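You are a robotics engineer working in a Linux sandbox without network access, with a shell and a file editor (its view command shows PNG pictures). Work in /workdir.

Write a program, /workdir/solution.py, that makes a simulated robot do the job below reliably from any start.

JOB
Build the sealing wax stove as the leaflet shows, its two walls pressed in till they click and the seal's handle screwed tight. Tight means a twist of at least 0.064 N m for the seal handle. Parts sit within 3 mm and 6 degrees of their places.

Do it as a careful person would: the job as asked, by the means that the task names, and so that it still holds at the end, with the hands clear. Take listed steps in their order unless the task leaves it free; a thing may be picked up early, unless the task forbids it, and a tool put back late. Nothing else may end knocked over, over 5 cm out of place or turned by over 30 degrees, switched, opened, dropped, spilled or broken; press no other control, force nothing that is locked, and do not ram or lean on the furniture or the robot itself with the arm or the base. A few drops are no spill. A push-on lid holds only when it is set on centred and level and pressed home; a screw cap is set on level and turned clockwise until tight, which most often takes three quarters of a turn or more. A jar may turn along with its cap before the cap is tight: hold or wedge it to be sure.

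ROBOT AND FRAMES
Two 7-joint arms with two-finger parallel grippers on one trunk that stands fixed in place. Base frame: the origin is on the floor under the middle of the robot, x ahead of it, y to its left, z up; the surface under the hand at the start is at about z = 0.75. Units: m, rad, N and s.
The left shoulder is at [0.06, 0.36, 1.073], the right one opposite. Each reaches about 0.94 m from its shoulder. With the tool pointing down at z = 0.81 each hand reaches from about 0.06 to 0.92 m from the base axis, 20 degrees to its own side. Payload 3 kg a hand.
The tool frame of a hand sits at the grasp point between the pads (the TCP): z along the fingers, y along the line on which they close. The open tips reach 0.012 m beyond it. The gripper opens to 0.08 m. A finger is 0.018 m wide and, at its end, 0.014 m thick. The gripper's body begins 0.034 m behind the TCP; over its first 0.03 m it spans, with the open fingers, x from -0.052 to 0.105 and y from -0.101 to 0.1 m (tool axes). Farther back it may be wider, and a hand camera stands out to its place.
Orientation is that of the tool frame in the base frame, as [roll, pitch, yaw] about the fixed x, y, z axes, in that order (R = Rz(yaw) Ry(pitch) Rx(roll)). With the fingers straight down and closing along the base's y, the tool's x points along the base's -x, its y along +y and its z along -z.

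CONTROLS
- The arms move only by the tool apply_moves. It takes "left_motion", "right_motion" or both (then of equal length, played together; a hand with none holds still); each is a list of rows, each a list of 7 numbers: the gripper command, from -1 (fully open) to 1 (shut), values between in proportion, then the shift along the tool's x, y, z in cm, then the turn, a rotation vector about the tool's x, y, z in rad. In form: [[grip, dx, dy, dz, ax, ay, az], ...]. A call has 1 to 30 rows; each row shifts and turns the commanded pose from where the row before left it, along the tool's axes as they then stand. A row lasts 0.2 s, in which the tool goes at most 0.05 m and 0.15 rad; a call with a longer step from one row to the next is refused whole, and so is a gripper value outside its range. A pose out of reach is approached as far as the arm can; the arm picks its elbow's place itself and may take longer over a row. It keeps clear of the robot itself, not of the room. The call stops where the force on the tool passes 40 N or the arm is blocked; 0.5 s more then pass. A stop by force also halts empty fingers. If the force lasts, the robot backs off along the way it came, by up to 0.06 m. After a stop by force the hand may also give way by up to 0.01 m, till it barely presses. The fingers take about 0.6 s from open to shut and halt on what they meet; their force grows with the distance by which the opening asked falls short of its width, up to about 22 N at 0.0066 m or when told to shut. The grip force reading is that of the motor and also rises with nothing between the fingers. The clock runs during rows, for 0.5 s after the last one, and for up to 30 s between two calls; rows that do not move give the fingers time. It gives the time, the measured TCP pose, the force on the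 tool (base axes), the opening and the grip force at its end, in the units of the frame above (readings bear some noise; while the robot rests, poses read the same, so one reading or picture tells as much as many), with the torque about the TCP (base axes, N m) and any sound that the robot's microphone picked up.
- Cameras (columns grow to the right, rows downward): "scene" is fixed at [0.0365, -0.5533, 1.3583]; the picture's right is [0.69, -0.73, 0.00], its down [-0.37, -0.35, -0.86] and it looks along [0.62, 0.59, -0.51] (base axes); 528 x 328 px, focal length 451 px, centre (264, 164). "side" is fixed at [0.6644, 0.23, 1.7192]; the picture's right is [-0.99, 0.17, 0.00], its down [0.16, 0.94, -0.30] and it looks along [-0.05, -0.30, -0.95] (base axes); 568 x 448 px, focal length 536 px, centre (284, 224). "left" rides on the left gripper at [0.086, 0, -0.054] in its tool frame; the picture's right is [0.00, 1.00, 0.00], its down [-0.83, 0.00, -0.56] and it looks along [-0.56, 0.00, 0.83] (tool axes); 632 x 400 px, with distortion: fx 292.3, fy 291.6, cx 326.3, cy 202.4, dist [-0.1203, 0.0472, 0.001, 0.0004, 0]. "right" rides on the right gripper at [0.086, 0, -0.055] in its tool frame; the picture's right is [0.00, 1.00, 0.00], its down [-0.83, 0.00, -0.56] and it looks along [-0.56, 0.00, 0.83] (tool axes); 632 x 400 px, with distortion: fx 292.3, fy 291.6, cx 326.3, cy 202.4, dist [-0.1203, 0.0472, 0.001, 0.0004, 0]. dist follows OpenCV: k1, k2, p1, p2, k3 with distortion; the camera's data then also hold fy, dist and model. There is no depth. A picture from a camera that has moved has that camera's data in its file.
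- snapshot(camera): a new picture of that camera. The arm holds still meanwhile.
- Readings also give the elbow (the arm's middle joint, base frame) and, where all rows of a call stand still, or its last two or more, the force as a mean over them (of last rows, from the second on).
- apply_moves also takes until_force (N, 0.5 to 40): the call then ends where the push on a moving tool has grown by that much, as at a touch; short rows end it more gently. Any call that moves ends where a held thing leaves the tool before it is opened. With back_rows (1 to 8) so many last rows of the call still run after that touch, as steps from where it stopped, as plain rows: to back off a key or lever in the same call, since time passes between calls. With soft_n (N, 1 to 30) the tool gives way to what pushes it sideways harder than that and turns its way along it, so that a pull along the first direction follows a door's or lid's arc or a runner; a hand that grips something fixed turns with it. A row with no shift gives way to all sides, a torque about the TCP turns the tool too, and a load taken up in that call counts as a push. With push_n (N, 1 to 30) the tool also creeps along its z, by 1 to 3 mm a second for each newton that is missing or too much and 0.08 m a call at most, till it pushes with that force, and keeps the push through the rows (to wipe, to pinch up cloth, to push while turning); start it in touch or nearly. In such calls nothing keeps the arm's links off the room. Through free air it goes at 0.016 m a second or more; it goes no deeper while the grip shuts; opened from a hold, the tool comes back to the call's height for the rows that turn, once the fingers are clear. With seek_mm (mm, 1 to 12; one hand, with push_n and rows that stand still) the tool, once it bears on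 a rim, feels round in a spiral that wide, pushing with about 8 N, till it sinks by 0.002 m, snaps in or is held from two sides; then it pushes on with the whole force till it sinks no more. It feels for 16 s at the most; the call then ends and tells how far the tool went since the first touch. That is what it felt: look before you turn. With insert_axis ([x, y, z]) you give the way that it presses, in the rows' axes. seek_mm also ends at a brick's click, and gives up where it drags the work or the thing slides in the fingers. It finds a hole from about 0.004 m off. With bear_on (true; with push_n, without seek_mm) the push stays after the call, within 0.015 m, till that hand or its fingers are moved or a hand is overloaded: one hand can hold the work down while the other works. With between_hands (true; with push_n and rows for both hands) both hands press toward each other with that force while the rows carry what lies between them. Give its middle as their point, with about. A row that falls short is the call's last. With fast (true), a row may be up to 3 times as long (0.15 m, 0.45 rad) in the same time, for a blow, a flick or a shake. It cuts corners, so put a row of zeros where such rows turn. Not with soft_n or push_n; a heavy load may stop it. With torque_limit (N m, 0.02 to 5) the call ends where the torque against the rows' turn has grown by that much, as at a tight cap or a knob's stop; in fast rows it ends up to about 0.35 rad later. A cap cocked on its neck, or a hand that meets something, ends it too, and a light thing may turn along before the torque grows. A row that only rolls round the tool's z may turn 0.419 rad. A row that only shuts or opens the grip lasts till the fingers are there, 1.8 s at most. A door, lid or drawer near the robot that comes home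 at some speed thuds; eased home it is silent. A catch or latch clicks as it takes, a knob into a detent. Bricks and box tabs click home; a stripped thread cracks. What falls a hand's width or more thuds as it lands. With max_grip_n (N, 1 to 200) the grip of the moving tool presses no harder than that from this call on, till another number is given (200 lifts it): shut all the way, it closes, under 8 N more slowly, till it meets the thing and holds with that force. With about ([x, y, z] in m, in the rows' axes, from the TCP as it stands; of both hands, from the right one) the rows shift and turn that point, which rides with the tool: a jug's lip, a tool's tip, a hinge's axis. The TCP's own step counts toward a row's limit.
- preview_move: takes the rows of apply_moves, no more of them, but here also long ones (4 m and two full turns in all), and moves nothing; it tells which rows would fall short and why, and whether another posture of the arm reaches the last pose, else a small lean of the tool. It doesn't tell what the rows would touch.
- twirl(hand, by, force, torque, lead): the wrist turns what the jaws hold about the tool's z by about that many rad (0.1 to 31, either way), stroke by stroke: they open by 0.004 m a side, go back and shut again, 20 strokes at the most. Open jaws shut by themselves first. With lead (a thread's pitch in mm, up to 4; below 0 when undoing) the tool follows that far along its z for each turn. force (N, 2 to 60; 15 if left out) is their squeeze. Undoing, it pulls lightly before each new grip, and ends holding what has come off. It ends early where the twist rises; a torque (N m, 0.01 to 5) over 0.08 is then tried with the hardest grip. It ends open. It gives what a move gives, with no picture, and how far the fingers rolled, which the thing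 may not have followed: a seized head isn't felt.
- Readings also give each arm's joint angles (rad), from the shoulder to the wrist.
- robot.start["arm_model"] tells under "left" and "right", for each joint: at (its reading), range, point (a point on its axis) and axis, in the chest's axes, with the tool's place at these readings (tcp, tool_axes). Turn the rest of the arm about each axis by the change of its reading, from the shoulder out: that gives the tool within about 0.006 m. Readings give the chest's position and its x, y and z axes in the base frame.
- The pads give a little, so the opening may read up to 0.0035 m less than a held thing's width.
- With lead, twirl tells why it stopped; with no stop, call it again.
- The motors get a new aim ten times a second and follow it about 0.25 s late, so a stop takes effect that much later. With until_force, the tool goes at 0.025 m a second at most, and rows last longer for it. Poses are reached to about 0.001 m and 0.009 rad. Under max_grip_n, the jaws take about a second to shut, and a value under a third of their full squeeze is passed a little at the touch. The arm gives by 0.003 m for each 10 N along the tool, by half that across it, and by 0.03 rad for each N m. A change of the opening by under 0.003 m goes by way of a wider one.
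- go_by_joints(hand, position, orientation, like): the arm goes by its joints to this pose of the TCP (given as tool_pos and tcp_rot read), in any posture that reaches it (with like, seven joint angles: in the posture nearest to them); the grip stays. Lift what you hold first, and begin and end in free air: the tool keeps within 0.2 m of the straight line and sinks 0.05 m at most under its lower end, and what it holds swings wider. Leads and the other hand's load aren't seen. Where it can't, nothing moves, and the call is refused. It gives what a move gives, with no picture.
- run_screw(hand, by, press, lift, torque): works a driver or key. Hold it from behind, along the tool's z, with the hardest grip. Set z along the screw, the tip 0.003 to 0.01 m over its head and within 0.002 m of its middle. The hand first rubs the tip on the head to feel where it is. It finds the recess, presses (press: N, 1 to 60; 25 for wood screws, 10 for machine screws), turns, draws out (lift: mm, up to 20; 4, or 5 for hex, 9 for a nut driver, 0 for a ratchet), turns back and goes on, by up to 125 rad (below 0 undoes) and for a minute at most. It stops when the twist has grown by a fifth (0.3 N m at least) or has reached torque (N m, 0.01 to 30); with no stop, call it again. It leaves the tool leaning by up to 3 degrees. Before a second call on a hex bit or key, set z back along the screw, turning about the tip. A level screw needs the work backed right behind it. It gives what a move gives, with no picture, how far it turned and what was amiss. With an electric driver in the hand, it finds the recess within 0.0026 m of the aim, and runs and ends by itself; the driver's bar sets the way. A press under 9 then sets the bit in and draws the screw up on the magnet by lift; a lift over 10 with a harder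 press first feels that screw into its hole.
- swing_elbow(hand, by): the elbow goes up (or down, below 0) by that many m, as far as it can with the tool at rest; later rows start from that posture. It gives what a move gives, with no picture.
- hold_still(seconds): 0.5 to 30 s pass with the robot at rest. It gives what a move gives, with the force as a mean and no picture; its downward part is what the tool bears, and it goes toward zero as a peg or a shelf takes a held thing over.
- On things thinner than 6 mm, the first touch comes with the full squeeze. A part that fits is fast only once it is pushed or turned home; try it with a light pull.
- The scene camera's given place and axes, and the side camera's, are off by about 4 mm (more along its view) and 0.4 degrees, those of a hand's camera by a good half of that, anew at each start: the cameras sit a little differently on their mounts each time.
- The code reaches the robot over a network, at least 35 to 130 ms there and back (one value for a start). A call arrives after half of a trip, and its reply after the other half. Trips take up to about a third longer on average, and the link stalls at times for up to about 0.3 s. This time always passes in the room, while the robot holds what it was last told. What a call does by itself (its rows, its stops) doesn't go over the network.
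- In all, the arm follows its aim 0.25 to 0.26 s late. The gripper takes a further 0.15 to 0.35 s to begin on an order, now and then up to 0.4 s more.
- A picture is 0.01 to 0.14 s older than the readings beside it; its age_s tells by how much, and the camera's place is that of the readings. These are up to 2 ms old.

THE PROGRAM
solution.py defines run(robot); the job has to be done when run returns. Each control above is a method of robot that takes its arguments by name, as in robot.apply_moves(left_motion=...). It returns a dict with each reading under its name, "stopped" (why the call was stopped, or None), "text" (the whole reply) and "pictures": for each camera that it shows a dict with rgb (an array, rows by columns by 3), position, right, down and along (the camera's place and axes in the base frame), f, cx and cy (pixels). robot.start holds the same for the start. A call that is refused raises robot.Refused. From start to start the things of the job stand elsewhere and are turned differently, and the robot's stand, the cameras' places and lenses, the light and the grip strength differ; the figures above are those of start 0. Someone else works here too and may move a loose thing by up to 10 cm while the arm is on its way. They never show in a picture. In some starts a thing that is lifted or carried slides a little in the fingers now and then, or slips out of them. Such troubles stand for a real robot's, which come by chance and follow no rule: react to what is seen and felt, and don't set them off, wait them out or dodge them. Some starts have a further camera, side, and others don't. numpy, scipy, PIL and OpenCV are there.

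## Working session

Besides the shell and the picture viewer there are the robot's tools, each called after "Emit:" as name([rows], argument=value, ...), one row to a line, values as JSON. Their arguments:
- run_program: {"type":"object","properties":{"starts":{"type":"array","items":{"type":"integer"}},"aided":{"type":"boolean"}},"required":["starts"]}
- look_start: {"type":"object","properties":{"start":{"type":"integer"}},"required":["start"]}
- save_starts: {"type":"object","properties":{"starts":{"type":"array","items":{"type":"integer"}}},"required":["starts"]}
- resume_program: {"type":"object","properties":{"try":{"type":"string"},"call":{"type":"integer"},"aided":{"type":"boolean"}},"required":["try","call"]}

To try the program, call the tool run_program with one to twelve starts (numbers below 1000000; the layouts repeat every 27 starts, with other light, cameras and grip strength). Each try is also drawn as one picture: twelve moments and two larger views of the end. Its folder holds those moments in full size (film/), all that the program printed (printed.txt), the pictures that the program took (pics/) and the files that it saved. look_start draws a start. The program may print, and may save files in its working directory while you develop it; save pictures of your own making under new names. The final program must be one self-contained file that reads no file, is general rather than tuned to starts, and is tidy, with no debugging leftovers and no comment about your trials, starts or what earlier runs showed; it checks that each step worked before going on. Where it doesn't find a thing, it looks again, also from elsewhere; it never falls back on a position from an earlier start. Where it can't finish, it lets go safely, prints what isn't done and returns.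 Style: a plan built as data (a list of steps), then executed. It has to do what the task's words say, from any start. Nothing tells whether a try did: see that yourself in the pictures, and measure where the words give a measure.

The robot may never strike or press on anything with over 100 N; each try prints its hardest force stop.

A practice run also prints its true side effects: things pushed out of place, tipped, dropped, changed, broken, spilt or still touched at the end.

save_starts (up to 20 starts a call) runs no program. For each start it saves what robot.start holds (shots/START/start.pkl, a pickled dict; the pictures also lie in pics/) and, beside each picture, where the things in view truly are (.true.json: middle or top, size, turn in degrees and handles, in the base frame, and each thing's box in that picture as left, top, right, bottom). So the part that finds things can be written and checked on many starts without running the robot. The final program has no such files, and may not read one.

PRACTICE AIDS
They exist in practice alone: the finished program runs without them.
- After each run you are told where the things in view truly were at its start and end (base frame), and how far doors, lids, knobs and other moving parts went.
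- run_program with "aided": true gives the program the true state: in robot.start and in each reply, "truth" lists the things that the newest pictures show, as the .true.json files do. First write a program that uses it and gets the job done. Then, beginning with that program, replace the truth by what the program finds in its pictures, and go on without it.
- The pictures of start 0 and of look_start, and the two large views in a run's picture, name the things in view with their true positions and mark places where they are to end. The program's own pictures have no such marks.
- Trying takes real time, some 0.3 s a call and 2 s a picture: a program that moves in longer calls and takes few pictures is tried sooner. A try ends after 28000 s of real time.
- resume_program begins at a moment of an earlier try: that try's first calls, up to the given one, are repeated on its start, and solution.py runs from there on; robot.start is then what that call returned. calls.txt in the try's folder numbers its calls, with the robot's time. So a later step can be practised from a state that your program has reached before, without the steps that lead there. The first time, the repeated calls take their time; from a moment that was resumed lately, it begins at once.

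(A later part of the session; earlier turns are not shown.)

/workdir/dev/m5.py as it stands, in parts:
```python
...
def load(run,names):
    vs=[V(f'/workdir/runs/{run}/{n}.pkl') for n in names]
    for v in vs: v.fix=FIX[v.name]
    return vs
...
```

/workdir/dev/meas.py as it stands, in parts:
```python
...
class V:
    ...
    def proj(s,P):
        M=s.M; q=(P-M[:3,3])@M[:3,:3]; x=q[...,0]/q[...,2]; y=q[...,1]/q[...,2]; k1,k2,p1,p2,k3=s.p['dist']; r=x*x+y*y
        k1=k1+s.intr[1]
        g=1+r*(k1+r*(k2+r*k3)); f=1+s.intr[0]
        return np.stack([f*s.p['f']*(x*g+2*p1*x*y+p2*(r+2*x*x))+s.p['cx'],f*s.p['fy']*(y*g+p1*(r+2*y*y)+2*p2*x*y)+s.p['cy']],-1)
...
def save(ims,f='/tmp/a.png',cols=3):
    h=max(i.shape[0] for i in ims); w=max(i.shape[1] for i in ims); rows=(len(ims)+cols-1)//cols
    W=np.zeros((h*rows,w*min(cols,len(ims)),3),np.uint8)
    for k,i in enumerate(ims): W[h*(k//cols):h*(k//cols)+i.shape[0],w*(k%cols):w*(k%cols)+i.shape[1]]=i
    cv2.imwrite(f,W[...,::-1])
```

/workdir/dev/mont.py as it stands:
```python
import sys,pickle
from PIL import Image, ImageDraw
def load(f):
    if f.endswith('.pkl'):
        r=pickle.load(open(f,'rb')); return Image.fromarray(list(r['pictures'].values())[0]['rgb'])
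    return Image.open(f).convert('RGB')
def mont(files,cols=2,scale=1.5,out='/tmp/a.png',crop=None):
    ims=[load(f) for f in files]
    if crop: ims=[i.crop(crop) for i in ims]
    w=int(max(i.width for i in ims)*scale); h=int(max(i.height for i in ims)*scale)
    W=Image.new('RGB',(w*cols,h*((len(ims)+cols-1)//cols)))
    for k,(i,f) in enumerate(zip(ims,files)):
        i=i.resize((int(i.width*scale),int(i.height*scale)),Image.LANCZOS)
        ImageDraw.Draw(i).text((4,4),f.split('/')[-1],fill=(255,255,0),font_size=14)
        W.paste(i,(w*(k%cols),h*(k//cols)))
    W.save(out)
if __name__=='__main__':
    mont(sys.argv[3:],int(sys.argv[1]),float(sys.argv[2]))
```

View /tmp/a.png

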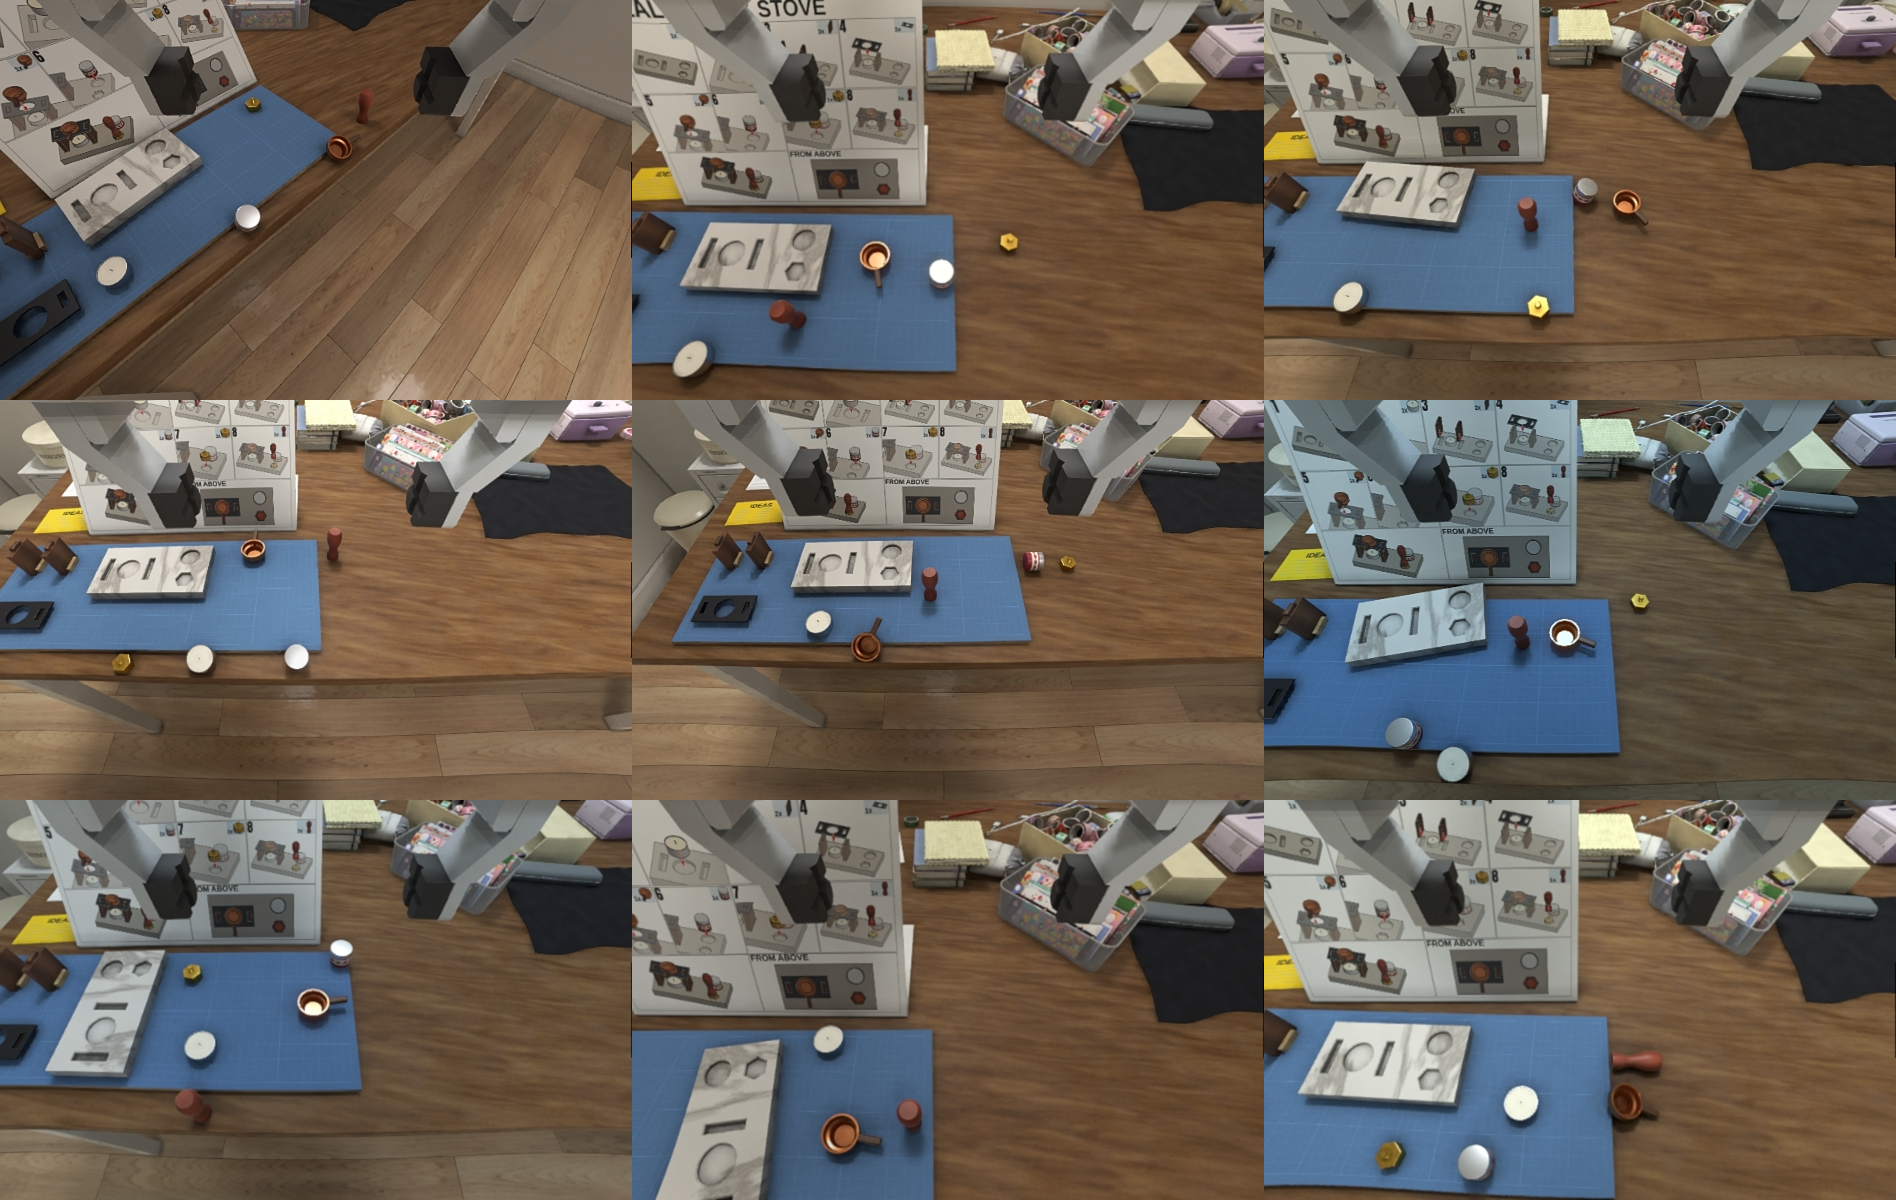

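```bash
cd /workdir; ls runs/005_start25 runs/006_start25 runs/008_start25 | tr '\n' ' '; python dev/mont.py 2 1.5 runs/005_start25/hand0.pkl runs/005_start25/hand1.pkl runs/005_start25/hand2.pkl runs/008_start25/light_up.pkl; tail -5 runs/008_start25/calls.txt
```

```text
runs/005_start25: calls.txt film film.png hand0.pkl hand1.pkl hand2.pkl handle0.pkl handle1.pkl handle2.pkl handle3.pkl head0.pkl head1.pkl head2.pkl head3.pkl head4.pkl hob0.pkl hob1.pkl hob2.pkl hob3.pkl light0.pkl light1.pkl light2.pkl light3.pkl light4.pkl pan0.pkl pan1.pkl pan2.pkl pan3.pkl pan4.pkl pan5.pkl pics pot0.pkl pot1.pkl pot2.pkl pot3.pkl pot4.pkl printed.txt slab0.pkl slab1.pkl slab2.pkl slab3.pkl slab4.pkl slab5.pkl slab6.pkl solution.py wall0.pkl wall1.pkl wall2.pkl wall3.pkl  runs/006_start25: calls.txt film film.png grip-1.pkl grip0.5.pkl grip0.pkl grip1.pkl hob0.pkl hob1.pkl hob2.pkl hob3.pkl pics printed.txt slab0.pkl slab1.pkl slab2.pkl slab3.pkl slab4.pkl slab5.pkl solution.py wall0.pkl wall1.pkl wall2.pkl wall3.pkl wellA0.pkl wellB0.pkl  runs/008_start25: calls.txt film film.png hob_after.pkl hob_at.pkl hob_in.pkl hob_over.pkl hob_pre.pkl hob_shut.pkl hob_up.pkl light_after.pkl light_at.pkl light_in.pkl light_over.pkl light_pre.pkl light_shut.pkl light_up.pkl pics printed.txt solution.py wall0_after.pkl wall0_at.pkl wall0_in.pkl wall0_over.pkl wall0_pre.pkl wall0_pressed.pkl wall0_shut.pkl wall0_up.pkl wall1_after.pkl wall1_at.pkl wall1_in.pkl wall1_over.pkl wall1_pre.pkl wall1_pressed.pkl wall1_shut.pkl wall1_up.pkl 97 122.7 s snapshot
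98 123.9 s apply_moves
99 125.8 s apply_moves
100 126.0 s snapshot
101 129.4 s apply_moves
```

View /tmp/a.png

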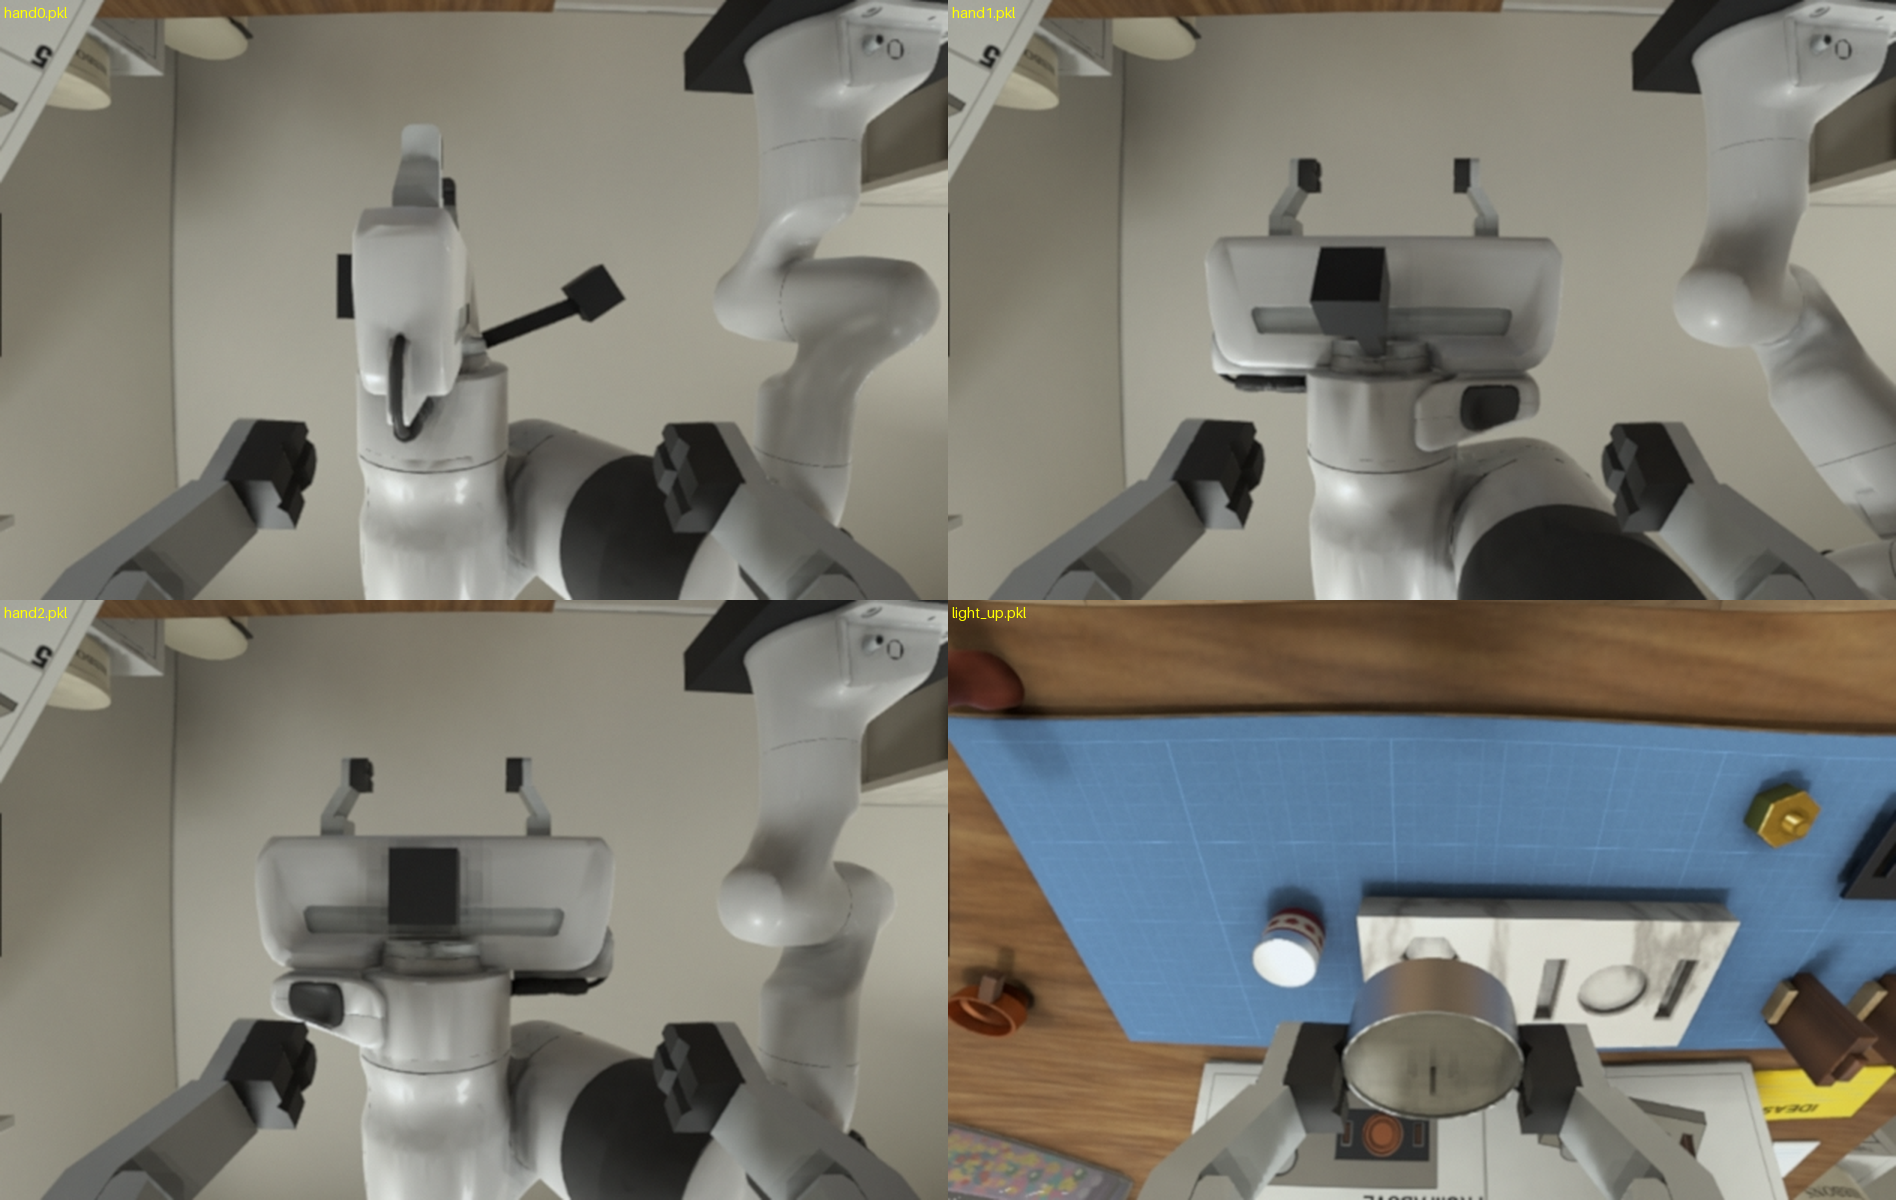

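```bash
mkdir -p /workdir/src && cd /workdir/src && cat > a_geometry.py <<'EOF'
"""Builds the sealing wax stove.

Every part has a measured shape. The hand cameras find each part by fitting its shape to
their pictures, a planner picks a grasp that is free and in reach at both ends, and the part
is felt into its seat and checked there before the next step begins. Units are m, rad and N;
shapes are given in mm.
"""
import itertools
import math
from dataclasses import dataclass, field

import cv2
import numpy as np
from scipy.spatial.transform import Rotation

MM = 0.001
DEG = math.pi / 180
X, Y, Z = np.eye(3)


class Trouble(Exception):
    """A step did not go as it should."""


# ---------------------------------------------------------------------------- poses

def pose(position=(0, 0, 0), turn=(0, 0, 0)):
    """A 4 x 4 pose from a position and a rotation vector."""
    matrix = np.eye(4)
    matrix[:3, :3] = cv2.Rodrigues(np.array(turn, float))[0]
    matrix[:3, 3] = position
    return matrix


def inverse(matrix):
    return np.linalg.inv(matrix)


def carry(matrix, points):
    """Points of a frame, given in the frame in which its pose is given."""
    return points @ matrix[:3, :3].T + matrix[:3, 3]


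def turn_of(matrix):
    return Rotation.from_matrix(matrix[:3, :3]).as_rotvec()


def shifted(matrix, shift):
    return pose(shift) @ matrix


def nudged(matrix, shift, turn):
    """The pose shifted, and turned about its own origin, along the outer frame's axes."""
    result = pose(turn=turn) @ matrix
    result[:3, 3] = matrix[:3, 3] + shift
    return result


def length(vector):
    return float(np.linalg.norm(vector))


def unit(vectors):
    return vectors / (np.linalg.norm(vectors, axis=-1, keepdims=True) + 1e-12)


def angle_between(a, b):
    return math.acos(np.clip(a @ b, -1, 1))


def apart(a, b):
    """Distance and angle between two poses."""
    return length(a[:3, 3] - b[:3, 3]), length(turn_of(inverse(a) @ b))


def spins(count):
    return [pose(turn=Z * 2 * math.pi * k / count) for k in range(count)]


DOWN = pose(turn=Y * math.pi)
EOF
cat > d_arm.py <<'EOF'
from a_geometry import *  # dev


# ---------------------------------------------------------------------------- arms

class Arm:
    """One arm: its readings, its kinematics and its plain moves."""

    LEAST_BEND = 0.75

    def __init__(self, robot, side):
        self.robot, self.side = robot, side
        self.outward = 1 if side == "left" else -1
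        model = robot.start["arm_model"][side]
        chest = pose(robot.start["chest position"])
        chest[:3, :3] = np.transpose(robot.start["chest axes"])
        self.zero = np.array(model["at"])
        self.points = carry(chest, np.array(model["point"]))
        self.axes = unit(np.array(model["axis"]) @ chest[:3, :3].T)
        self.low, self.high = np.transpose(model["range"]) + [[0.12], [-0.12]]
        self.low[3] = self.LEAST_BEND
        self.opening = 0.08
        self.mount = np.eye(4)
        self.sounds = []
        self.note(robot.start)
        self.first_tool = self.tool

    def note(self, reply):
        self.reply = reply
        self.tool = pose(reply[self.side + "_tool_pos"])
        self.tool[:3, :3] = Rotation.from_euler("xyz", reply[self.side + "_tcp_rot"]).as_matrix()
        self.joints = np.array(reply[self.side + "_joint angles"])
        self.force = np.array(reply[self.side + "_force"])
        self.width = reply[self.side + "_gripper_width"]
        self.sounds += [line for line in reply["text"].splitlines() if line.startswith("heard")]
        return reply

    def forward(self, joints):
        """The tool's pose at these joint angles, and its Jacobian."""
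        chain, points, axes = np.eye(4), np.empty((7, 3)), np.empty((7, 3))
        for k, angle in enumerate(joints - self.zero):
            points[k], axes[k] = carry(chain, self.points[k]), chain[:3, :3] @ self.axes[k]
            link = pose(turn=self.axes[k] * angle)
            link[:3, 3] = self.points[k] - link[:3, :3] @ self.points[k]
            chain = chain @ link
        tool = chain @ self.first_tool
        return tool, np.hstack([np.cross(axes, tool[:3, 3] - points), axes]).T

    def posture(self, goal):
        """Elbow-up joint angles that reach the pose with some room to spare, or None."""
        reach = goal[:3, 3] - 0.2 * goal[:3, 2] - self.points[0]
        if length(reach) > 0.84:
            return None
        heading = -self.outward * math.atan2(reach[1], reach[0])
        joints = np.array([heading, 0.4, 0.0, 1.8, 0.0, 1.0, 0.0])
        tool, _ = self.forward(joints)
        roll = -self.outward * turn_of(inverse(tool) @ goal)[2]
        joints[6] = (roll - self.low[6] + 0.4) % (2 * math.pi) + self.low[6] - 0.4
        for _ in range(40):
            joints = np.clip(joints, self.low, self.high)
            tool, jacobian = self.forward(joints)
            miss = np.r_[goal[:3, 3] - tool[:3, 3], turn_of(goal @ tool.T * 0 + goal @ inverse(tool))]
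            if length(miss) < 1e-3:
                return joints
            spread = jacobian.T @ np.linalg.inv(jacobian @ jacobian.T + 1e-4 * np.eye(6))
            wish = -0.5 * joints * [0, 0, 1, 0, 0.3, 0, 0]
            step = spread @ (miss - jacobian @ wish) + wish
            joints = joints + step * min(1.0, 0.5 / length(step))
        return None
EOF
sed -i 's/turn_of(goal @ tool.T \* 0 + goal @ inverse(tool))/turn_of(goal @ inverse(tool))/' d_arm.py
cd /workdir; grep -n "" runs/005_start25/printed.txt | head -60
```

```text
1:left go [0.5  0.08 1.  ] -> [0.5011 0.0795 1.    ] err [ 1.1 -0.5  0. ] [-0.0006  0.     -0.0006] None [] 2.1 [0.386, 0.012, 0.18, 2.25, -0.003, 0.88, 0.567]
2:right go [ 0.5  -0.2   1.05] -> [ 0.4992 -0.2001  1.05  ] err [-0.8 -0.1  0. ] [0. 0. 0.] None [] 3.3 [0.227, -0.216, 0.117, 2.368, 0.03, 0.988, 0.326]
3:right go [ 0.4699 -0.0878  1.106 ] -> [ 0.4697 -0.0879  1.1063] err [-0.2 -0.1  0.3] [-0.     -0.0009 -0.0027] None [] 7.0 [0.897, -0.347, -0.504, 2.492, 1.101, 0.848, -1.915]
4:left go [0.5  0.08 1.  ] -> [0.5003 0.0801 1.0003] err [0.3 0.1 0.3] [-0.      0.0016  0.0026] None [] 13.3 [2.054, 0.66, -1.613, 2.203, 0.754, 1.11, 1.607]
5:left go [0.5  0.08 1.  ] -> [0.4997 0.0794 1.0002] err [-0.3 -0.6  0.2] [ 0.     -0.0006  0.0014] None [] 19.1 [1.89, 0.037, -1.326, 2.253, 0.045, 0.881, -1.033]
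6:right go [ 0.5 -0.3  1. ] -> [ 0.5001 -0.3004  0.9994] err [ 0.1 -0.4 -0.6] [-0.0016 -0.      0.0056] None [] 22.9 [0.099, -0.213, 0.037, 2.508, 0.009, 0.846, 0.124]
7:left go [0.5  0.08 1.  ] -> [0.4998 0.0796 1.0005] err [-0.2 -0.4  0.5] [-0.0004 -0.      0.0036] None [] 26.4 [2.08, 0.265, -1.55, 2.243, 0.335, 0.922, 0.33]
8:left go [0.5  0.08 0.93] -> [0.5002 0.0798 0.9305] err [ 0.2 -0.2  0.5] [-0.0004 -0.      0.0036] None [] 27.8 [1.773, 0.367, -1.213, 2.286, 0.494, 0.785, 0.223]
9:left go [0.5339 0.038  0.93  ] -> [0.5347 0.0378 0.9299] err [ 0.8 -0.2 -0.1] [-0.0004 -0.      0.0036] None [] 29.3 [1.597, 0.501, -1.051, 2.091, 0.576, 0.873, 0.213]
10:left go [0.5339 0.038  0.8189] -> [0.5348 0.0386 0.8183] err [ 0.9  0.6 -0.6] [-0.0004 -0.      0.0036] None [] 31.0 [1.426, 0.709, -0.827, 2.073, 0.812, 0.719, 0.07]
11:left go [0.5465 0.038  0.811 ] -> [0.5464 0.0384 0.8115] err [-0.1  0.4  0.5] [ 0.0015 -0.003  -0.0011] None [] 32.8 [1.211, 0.792, -0.747, 1.824, 0.75, 1.117, 0.077]
12:left go [0.5178 0.0759 0.8189] -> [0.5178 0.0759 0.8197] err [-0.  -0.   0.8] [-0.0025 -0.0026  0.0026] None [] 35.5 [1.552, 0.723, -0.963, 2.187, 0.946, 0.735, 0.733]
13:left go [5.178e-01 1.000e-04 8.189e-01] -> [ 5.182e-01 -1.000e-04  8.196e-01] err [ 0.4 -0.2  0.7] [0.0033 0.0009 0.0004] None [] 39.1 [1.351, 0.642, -0.679, 2.054, 0.646, 0.67, -0.559]
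14:left go [0.4763 0.038  0.8462] -> [0.4766 0.0377 0.847 ] err [ 0.3 -0.3  0.8] [ 0.0026 -0.001   0.0009] None [] 42.0 [1.548, 0.637, -0.529, 2.395, 1.206, -0.401, -0.08]
15:left go [0.4763 0.038  0.93  ] -> [0.4758 0.0377 0.9299] err [-0.5 -0.3 -0.1] [ 0.0026 -0.001   0.0009] None [] 43.9 [1.585, 0.449, -0.585, 2.241, 1.88, -0.433, -0.897]
16:left go [0.5479 0.139  0.93  ] -> [0.5116 0.0894 0.9291] err [-36.3 -49.6  -0.9] [-0.0013 -0.382   0.0013] None [] 45.5 [0.855, 0.41, -0.209, 1.883, 2.859, -0.571, -2.25]
17:left go [0.5479 0.139  0.839 ] -> [0.5453 0.0896 0.845 ] err [ -2.6 -49.4   6. ] [-0.0032 -0.382   0.0009] None [] 47.1 [0.651, 0.609, 0.017, 1.808, 2.595, -0.476, -2.018]
18:left go [0.5664 0.139  0.822 ] -> [0.5528 0.0891 0.841 ] err [-13.6 -49.9  19. ] [-0.0065 -0.586   0.0006] None [] 48.4 [0.602, 0.679, -0.009, 1.669, 2.866, -0.569, -2.332]
19:left go [0.5336 0.1726 0.839 ] -> [0.5167 0.122  0.8368] err [-16.9 -50.6  -2.2] [-0.0068 -0.5862 -0.0017] None [] 51.0 [1.363, 0.607, -0.688, 2.136, 2.655, -0.11, -1.021]
20:left go [0.4876 0.139  0.8521] -> [0.475  0.0918 0.8249] err [-12.6 -47.2 -27.2] [-0.0539 -0.5114  0.0648] None [] 53.4 [2.313, 1.721, -1.038, 2.222, 2.855, -0.003, -0.75]
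21:left go [0.4876 0.139  0.93  ] -> [0.4642 0.092  0.8442] err [-23.4 -47.  -85.8] [-0.0547 -0.5107  0.0663] None [] 54.5 [2.353, 1.681, -1.047, 2.281, 2.77, 0.0, -0.686]
22:left go [0.6579 0.137  0.93  ] -> [0.6123 0.1039 0.927 ] err [-45.6 -33.1  -3. ] [-0.0551 -0.5106  0.0637] None [] 56.8 [1.726, 0.848, -1.23, 2.187, 1.326, 0.456, -0.307]
23:left go [0.6579 0.137  0.86  ] -> [0.6455 0.1023 0.8668] err [-12.4 -34.7   6.8] [-0.055  -0.5126  0.0636] None [] 58.2 [1.529, 0.962, -1.056, 2.04, 1.466, 0.424, -0.394]
24:left go [0.6764 0.137  0.843 ] -> [0.6706 0.1029 0.8614] err [ -5.8 -34.1  18.4] [-0.0491 -0.5168  0.0679] None [] 60.0 [1.365, 0.979, -1.077, 1.861, 1.173, 0.803, -0.206]
25:left go [0.6238 0.1238 0.8789] -> [0.6079 0.0873 0.8674] err [-15.9 -36.5 -11.5] [-0.0505 -0.5152  0.0676] None [] 62.9 [1.649, 0.942, -1.077, 2.121, 2.285, 0.377, -1.904]
26:left go [0.608  0.1544 0.879 ] -> [0.5925 0.1159 0.8579] err [-15.5 -38.5 -21.1] [-0.0539 -0.5145  0.0706] None [] 65.4 [1.614, 1.018, -1.23, 2.358, 2.456, 1.18, -2.669]
27:left go [0.5  0.35 1.  ] -> [0.4291 0.3057 0.8968] err [ -70.9  -44.3 -103.2] [-0.0527 -0.5156  0.065 ] None [] 68.8 [2.257, 0.288, -1.789, 2.766, 2.135, 0.068, -1.527]
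28:right go [ 0.5  -0.3   0.93] -> [ 0.5001 -0.3006  0.9292] err [ 0.1 -0.6 -0.8] [-0.0016 -0.      0.0056] None [] 70.2 [0.096, -0.072, 0.038, 2.571, 0.003, 0.644, 0.126]
29:right go [ 0.5419 -0.125   0.93  ] -> [ 0.5408 -0.1248  0.9303] err [-1.1  0.2  0.3] [-0.0016 -0.      0.0056] None [] 72.3 [0.264, 0.164, 0.192, 2.26, -0.049, 0.721, 0.483]
30:right go [ 0.5419 -0.125   0.8189] -> [ 0.5405 -0.1258  0.8192] err [-1.4 -0.8  0.3] [-0.0016 -0.      0.0056] None [] 74.0 [0.291, 0.407, 0.15, 2.269, -0.133, 0.473, 0.543]
31:right go [ 0.5545 -0.125   0.811 ] -> [ 0.5534 -0.1251  0.8117] err [-1.1 -0.1  0.7] [ 0.0015 -0.003   0.0031] None [] 75.8 [0.202, 0.543, 0.218, 2.007, 0.005, 0.874, 0.398]
32:right go [ 0.5258 -0.0871  0.8189] -> [ 0.5249 -0.0867  0.8198] err [-0.9  0.4  0.9] [ 0.004  -0.0016  0.0026] None [] 78.5 [0.206, 0.431, 0.302, 2.25, -0.264, 0.49, -0.087]
33:right go [ 0.5258 -0.1629  0.8189] -> [ 0.5253 -0.1635  0.819 ] err [-0.5 -0.6  0.1] [-0.0025 -0.0003  0.0044] None [] 82.1 [0.419, 0.346, -0.017, 2.374, 0.009, 0.424, 1.192]
34:right go [ 0.4843 -0.125   0.8462] -> [ 0.4846 -0.1254  0.8468] err [ 0.3 -0.4  0.6] [0.0041 0.005  0.0002] None [] 84.9 [1.845, 0.97, -1.279, 2.67, -0.599, -0.55, 1.62]
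35:right go [ 0.4843 -0.125   0.93  ] -> [ 0.4846 -0.1261  0.9298] err [ 0.3 -1.1 -0.2] [0.0041 0.005  0.0002] None [] 86.8 [2.073, 0.649, -1.59, 2.724, -0.724, -0.304, 1.47]
36:right go [ 0.6089 -0.202   0.93  ] -> [ 0.6088 -0.2016  0.9304] err [-0.1  0.4  0.4] [0.0016 0.002  0.0036] None [] 89.1 [0.913, 0.314, -0.648, 2.121, 0.271, 0.785, 0.091]
37:right go [ 0.6089 -0.202   0.8239] -> [ 0.6088 -0.202   0.8233] err [-0.1  0.  -0.6] [0.0016 0.     0.0036] None [] 90.8 [0.792, 0.534, -0.496, 2.121, 0.454, 0.59, -0.031]
38:right go [ 0.6215 -0.202   0.816 ] -> [ 0.6212 -0.2017  0.8158] err [-0.3  0.3 -0.2] [-0.0004  0.002   0.0057] None [] 92.7 [0.691, 0.688, -0.482, 1.817, 0.435, 1.047, -0.028]
39:right go [ 0.5928 -0.1641  0.8239] -> [ 0.5925 -0.1643  0.8241] err [-0.3 -0.2  0.2] [0.0004 0.0004 0.0026] None [] 95.3 [0.71, 0.487, -0.344, 2.143, 0.304, 0.555, -0.658]
40:right go [ 0.5928 -0.2399  0.8239] -> [ 0.5924 -0.24    0.8235] err [-0.4 -0.1 -0.4] [-0.0011  0.004   0.0024] None [] 99.0 [0.929, 0.539, -0.674, 2.197, 0.606, 0.597, 0.606]
41:right go [ 0.5513 -0.202   0.8512] -> [ 0.5515 -0.2022  0.8509] err [ 0.2 -0.2 -0.3] [0.0012 0.     0.0027] None [] 102.6 [1.829, 1.105, -1.187, 2.4, 2.351, 0.419, -1.152]
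42:right go [ 0.5513 -0.202   0.93  ] -> [ 0.5522 -0.203   0.9294] err [ 0.9 -1.  -0.6] [0.0026 0.001  0.004 ] None [] 104.4 [1.923, 0.895, -1.353, 2.456, 2.065, 0.321, -1.061]
43:right go [ 0.6669 -0.421   0.93  ] -> [ 0.6679 -0.4221  0.9297] err [ 1.  -1.1 -0.3] [0.0006 0.003  0.0036] None [] 106.9 [0.984, 0.897, -1.286, 1.901, 0.965, 1.15, -0.686]
44:right go [ 0.6669 -0.421   0.8109] -> [ 0.6669 -0.4219  0.8109] err [ 0.  -0.9  0. ] [0.0006 0.002  0.0036] None [] 108.6 [0.874, 1.045, -1.082, 1.894, 1.143, 0.997, -0.761]
45:right go [ 0.6795 -0.421   0.803 ] -> [ 0.6789 -0.4214  0.8023] err [-0.6 -0.4 -0.7] [ 0.0015 -0.002   0.0011] None [] 110.5 [0.703, 1.147, -1.045, 1.581, 0.913, 1.337, -0.581]
46:right go [ 0.6508 -0.3831  0.8109] -> [ 0.651  -0.3831  0.8107] err [ 0.2 -0.  -0.2] [-0.0025 -0.0026  0.0026] None [] 113.1 [0.911, 0.915, -0.997, 1.977, 1.04, 0.876, -1.475]
47:right go [ 0.6508 -0.4589  0.8109] -> [ 0.6517 -0.4588  0.8104] err [ 0.9  0.1 -0.5] [0.0033 0.001  0.0024] None [] 116.8 [0.864, 1.087, -1.136, 1.927, 1.21, 1.037, -0.058]
48:right go [ 0.6093 -0.421   0.8382] -> [ 0.6106 -0.421   0.8368] err [ 1.3  0.  -1.4] [0.0026 0.001  0.003 ] None [] 119.8 [1.197, 0.981, -1.169, 2.353, 2.393, 0.705, -1.716]
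49:right go [ 0.6111 -0.4247  0.8382] -> [ 0.6115 -0.4248  0.837 ] err [ 0.4 -0.1 -1.2] [ 0.0093 -0.0012  0.0021] None [] 122.4 [0.906, 1.009, -1.243, 2.255, 1.93, 1.449, -2.304]
50:right go [ 0.6111 -0.4247  0.93  ] -> [ 0.6119 -0.4246  0.9296] err [ 0.8  0.1 -0.4] [0.0077 0.     0.0021] None [] 124.3 [1.042, 0.908, -1.464, 2.285, 1.77, 1.478, -2.189]
51:right go [ 0.4739 -0.318   0.93  ] -> [ 0.474  -0.3188  0.9299] err [ 0.1 -0.8 -0.1] [-0.0016 -0.002  -0.0016] None [] 127.2 [1.785, 1.222, -1.712, 2.545, 1.258, 1.358, -0.749]
52:right go [ 0.4739 -0.318   0.851 ] -> [ 0.4749 -0.3188  0.8502] err [ 1.  -0.8 -0.8] [ 0.0004 -0.002  -0.0016] None [] 128.7 [1.716, 1.236, -1.482, 2.548, 1.45, 1.244, -0.796]
53:right go [ 0.4924 -0.318   0.844 ] -> [ 0.4932 -0.319   0.8436] err [ 0.8 -1.  -0.4] [ 0.0034 -0.002   0.0065] None [] 130.5 [1.485, 1.225, -1.436, 2.297, 1.187, 1.468, -0.721]
54:right go [ 0.4596 -0.2844  0.851 ] -> [ 0.4601 -0.2847  0.8503] err [ 0.5 -0.3 -0.7] [ 0.0003 -0.0025  0.0026] None [] 133.1 [1.824, 1.143, -1.478, 2.581, 1.41, 1.162, -1.508]
55:right go [ 0.4107 -0.318   0.8576] -> [ 0.4182 -0.3133  0.8559] err [ 7.5  4.7 -1.7] [-0.0564  0.1298  0.1153] None [] 135.8 [2.173, 1.141, -1.286, 2.936, 2.635, 0.714, -1.459]
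56:right go [ 0.4107 -0.318   0.95  ] -> [ 0.4303 -0.3081  0.9472] err [19.6  9.9 -2.8] [-0.0525  0.1262  0.1159] None [] 137.6 [2.361, 1.103, -1.684, 2.976, 2.183, 0.642, -1.276]
57:right go [ 0.4107 -0.318   0.93  ] -> [ 0.4278 -0.3097  0.9275] err [17.1  8.3 -2.5] [-0.0525  0.1261  0.1169] None [] 138.8 [2.323, 1.108, -1.6, 2.972, 2.288, 0.658, -1.325]
58:right go [ 0.6128 -0.066   0.93  ] -> [ 0.5968 -0.0365  0.8898] err [-16.   29.5 -40.2] [-0.0507  0.1285  0.1123] None [] 141.7 [1.494, 1.056, -1.237, 1.719, 1.011, 1.333, -0.136]
59:right go [ 0.6128 -0.066   0.9052] -> [ 0.5936 -0.0387  0.8656] err [-19.2  27.3 -39.6] [-0.0507  0.1285  0.1123] None [] 143.0 [1.489, 1.073, -1.201, 1.74, 1.031, 1.29, -0.148]
60:right go [ 0.6491 -0.066   0.891 ] -> [ 0.6278 -0.0352  0.8464] err [-21.3  30.8 -44.6] [-0.0516  0.1287  0.1128] None [] 145.0 [1.11, 1.183, -1.04, 1.25, 0.942, 1.67, -0.035]
```

```bash
cd /workdir/src && cat > b_shapes.py <<'EOF'
from a_geometry import *  # dev


# ---------------------------------------------------------------------------- shapes

def regular(sides):
    """A regular outline whose sides lie at distance 1 from its middle."""
    angles = np.arange(sides) * 2 * math.pi / sides
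    return np.c_[np.cos(angles), np.sin(angles)] / math.cos(math.pi / sides)


ROUND, HEXAGON = regular(48), regular(6)


class Solid:
    """A convex outline, scaled to the given size at each of a row of heights."""

    def __init__(self, outline, levels, at=(0, 0), hollow=False):
        self.outline, self.hollow, self.at = outline, hollow, np.array(at) * MM
        self.heights, self.sizes = np.transpose(levels) * MM
        along = np.roll(outline, -1, 0) - outline
        self.sides = unit(np.c_[along[:, 1], -along[:, 0]])
        self.offsets = (self.sides * outline).sum(1)
        self.corners = np.dstack([self.sizes[:, None, None] * outline + self.at,
                                  np.repeat(self.heights[:, None], len(outline), 1)])

    def distance(self, points):
        """Roughly the distance from the surface; below zero inside."""
        x, y, z = points[..., 0] - self.at[0], points[..., 1] - self.at[1], points[..., 2]
        size = np.interp(z, self.heights, self.sizes)
        result = np.maximum(self.heights[0] - z, z - self.heights[-1])
        if self.outline is ROUND:
            return np.maximum(result, np.hypot(x, y) - size)
        for (nx, ny), offset in zip(self.sides, self.offsets):
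            result = np.maximum(result, nx * x + ny * y - size * offset)
        return result

    def edges(self, grain):
        """Rows of (point, direction, normal, normal of the other face) along all edges."""
        corners, after = self.corners, np.roll(self.corners, -1, 1)
        faces = unit(np.cross(after[:-1] - corners[:-1], corners[1:] - corners[:-1]))
        cap = np.broadcast_to(Z, faces[:1].shape)
        capped = np.vstack([-cap, -faces, cap] if self.hollow else [-cap, faces, cap])
        rings = np.stack([corners, after, capped[:-1], capped[1:]], 2)
        ribs = np.stack([corners[:-1], corners[1:], capped[1:-1], np.roll(capped[1:-1], 1, 1)], 2)
        rows = []
        for start, end, one, other in np.vstack([rings, ribs]).reshape(-1, 4, 3):
            count = max(1, round(length(end - start) / grain))
            rows += [(start + (k + 0.5) / count * (end - start), unit(end - start), one, other)
                     for k in range(count)]
        return np.array(rows)


def block(size_x, size_y, low, high, at=(0, 0), hollow=False):
    outline = np.array([(1, 1), (-1, 1), (-1, -1), (1, -1)]) * (size_x / 2, size_y / 2)
    return Solid(outline, [(low, 1), (high, 1)], at, hollow)


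def drum(radius, low, high, at=(0, 0), hollow=False):
    return Solid(ROUND, [(low, radius), (high, radius)], at, hollow)


class Shape:
    """Solids less hollows, with sample points on their edges and on their skin."""

    def __init__(self, *solids, grain=2.5):
        self.solids, grain = solids, grain * MM
        corners = np.vstack([solid.corners.reshape(-1, 3) for solid in solids])
        low, high = corners.min(0), corners.max(0)
        self.middle, self.radius = (low + high) / 2, length(high - low) / 2

        edges = np.vstack([solid.edges(grain) for solid in solids])
        outside = self.distance(edges[:, 0] + 0.4 * MM * unit(edges[:, 2] + edges[:, 3])) > 0
        self.edges = edges[outside & (self.distance(edges[:, 0]) < 0.2 * MM)]
        self.sharp = (self.edges[:, 2] * self.edges[:, 3]).sum(1) < math.cos(35 * DEG)

        ticks = [np.linspace(a + 1e-4, b - 1e-4, 2 + int((b - a) / (1.5 * grain)))
                 for a, b in zip(low, high)]
        cells = np.stack(np.meshgrid(*ticks), -1).reshape(-1, 3)
        cells = cells[abs(self.distance(cells)) < 0.75 * grain]
        self.normals = unit(np.stack([self.distance(cells + 1e-5 * axis) - self.distance(cells)
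                                      for axis in (X, Y, Z)], -1))
        self.skin = cells - self.distance(cells)[:, None] * self.normals
        self.points = np.vstack([self.skin, self.edges[self.sharp, 0]])

    def distance(self, points):
        result = np.full(points.shape[:-1], np.inf)
        for solid in self.solids:
            gap = solid.distance(points)
            result = np.maximum(result, -gap) if solid.hollow else np.minimum(result, gap)
        return result


TABLE_TOP, BOARD_TOP, SLAB_TOP = 0.75, 0.7587, 0.7783
TABLE = Shape(block(3000, 3000, -50, 0), grain=300)
BOARD = Shape(block(560, 220, -8.7, 0), grain=12)
SLAB = Shape(block(196, 100, -19.6, 0),
             block(10.8, 46.8, -8, 0.1, (-79, 0), True), block(10.8, 46.8, -8, 0.1, (-5, 0), True),
             drum(19.7, -5.5, 0.1, (-42, 0), True), drum(16.7, -6, 0.1, (62, 24), True),
             Solid(HEXAGON, [(-6, 13), (0.1, 13)], (62, -24), True), grain=4)
LIGHT = Shape(drum(19, 0, 16))
WALL = Shape(block(10, 46, 0, 52), block(6, 19, 52, 58))
HOB = Shape(block(96, 50, 0, 4), drum(17.3, -0.1, 4.1, hollow=True),
            block(8.7, 21.5, -0.1, 4.1, (-37, 0), True), block(8.7, 21.5, -0.1, 4.1, (37, 0), True))
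PAN = Shape(drum(16, 0, 10), drum(20.5, 10, 21), block(8, 27, 13, 20, (0, -33)),
            drum(18.5, 12, 21.1, hollow=True))
POT = Shape(drum(16, 0, 29))
HEAD = Shape(Solid(HEXAGON, [(0, 12.5), (14, 12.5)]), drum(3.5, 14, 23), grain=2)
HANDLE = Shape(Solid(ROUND, [(0, 9.5), (2, 10.3), (12, 10.3), (18, 7.3), (26, 7.3), (42, 12.3),
                             (56, 12.3), (62, 9)]))

PALM = Shape(block(56, 204, -100, -34), block(24, 38, -84, -46, (-41, 0)),
             block(37, 29, -82, -45, (92, 0)), block(50, 10, -100, -70, (52, 0)),
             drum(52, -250, -100), drum(40, -140, -108, (35, 35)), grain=7)
FINGER = Shape(block(18, 15.5, -8, 12, (0, 7.75)), block(19, 20, -16, -8, (0, 12)),
               block(21, 24, -34, -16, (0, 17)), grain=3)


@dataclass
class Body:
    """A shape at a pose."""
    shape: Shape
    pose: np.ndarray

    @property
    def middle(self):
        return carry(self.pose, self.shape.middle)

    def distance(self, points):
        near = np.linalg.norm(points - self.middle, axis=-1) < self.shape.radius + 0.02
        result = np.full(near.shape, 0.02)
        if near.any():
            result[near] = self.shape.distance(carry(inverse(self.pose), points[near]))
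        return result


def fingers(tool, opening):
    return [Body(FINGER, tool @ side @ pose(Y * opening / 2)) for side in spins(2)]


def points_of(bodies):
    return np.vstack([carry(body.pose, body.shape.points) for body in bodies])


def clearance(points, bodies):
    return min([float(body.distance(points).min()) for body in bodies], default=1.0)
EOF
python -c "
import time; t=time.time()
from b_shapes import *
print(time.time()-t)
for n in 'TABLE BOARD SLAB LIGHT WALL HOB PAN POT HEAD HANDLE PALM FINGER'.split():
    s=globals()[n]; print(n,len(s.edges),s.sharp.sum(),len(s.skin),len(s.points))
"; cd /workdir; python dev/mont.py 6 2.4 runs/005_start25/{pan0,pan1,pan2,pan3,pan4,pan5}.pkl >/dev/null; python - <<'EOF'
import sys; sys.path.insert(0,'/workdir/dev')
from m5 import *
ims=[]
C={'pan':(0.614,-0.421,0.76),'pot':(0.556,-0.202,0.773),'light':(0.489,-0.125,0.767),'head':(0.481,0.038,0.77),'handle':(0.427,-0.318,0.781)}
for n,ks in [('pan',range(6)),('pot',[0,2,4]),('light',[0,2,4]),('head',[0,2,4]),('handle',[0,1,3])]:
    for v in load('005_start25',[f'{n}{k}' for k in ks]):
        u=v.proj(np.array(C[n])); d=np.linalg.norm(v.M[:3,3]-C[n]); s=(0.085 if n in('pan','handle') else 0.055)/d*292
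        M=np.array([[s/310,0,u[0]-s/2],[0,s/310,u[1]-s/2]])
        im=cv2.warpAffine(v.rgb,M,(310,310),flags=cv2.INTER_CUBIC|cv2.WARP_INVERSE_MAP)
        ims.append((255*(im[::-1,::-1]/255.)**0.7).astype(np.uint8))
save(ims,cols=6)
EOF
```

```text
1.04087233543396
TABLE 84 84 128 212
BOARD 264 264 924 1188
SLAB 668 524 1719 2243
LIGHT 384 96 400 496
WALL 200 200 552 752
HOB 544 448 950 1398
PAN 815 248 540 788
POT 672 96 356 452
HEAD 366 174 312 486
HANDLE 1680 96 376 472
PALM 1517 429 1358 1787
FINGER 175 175 318 493
```

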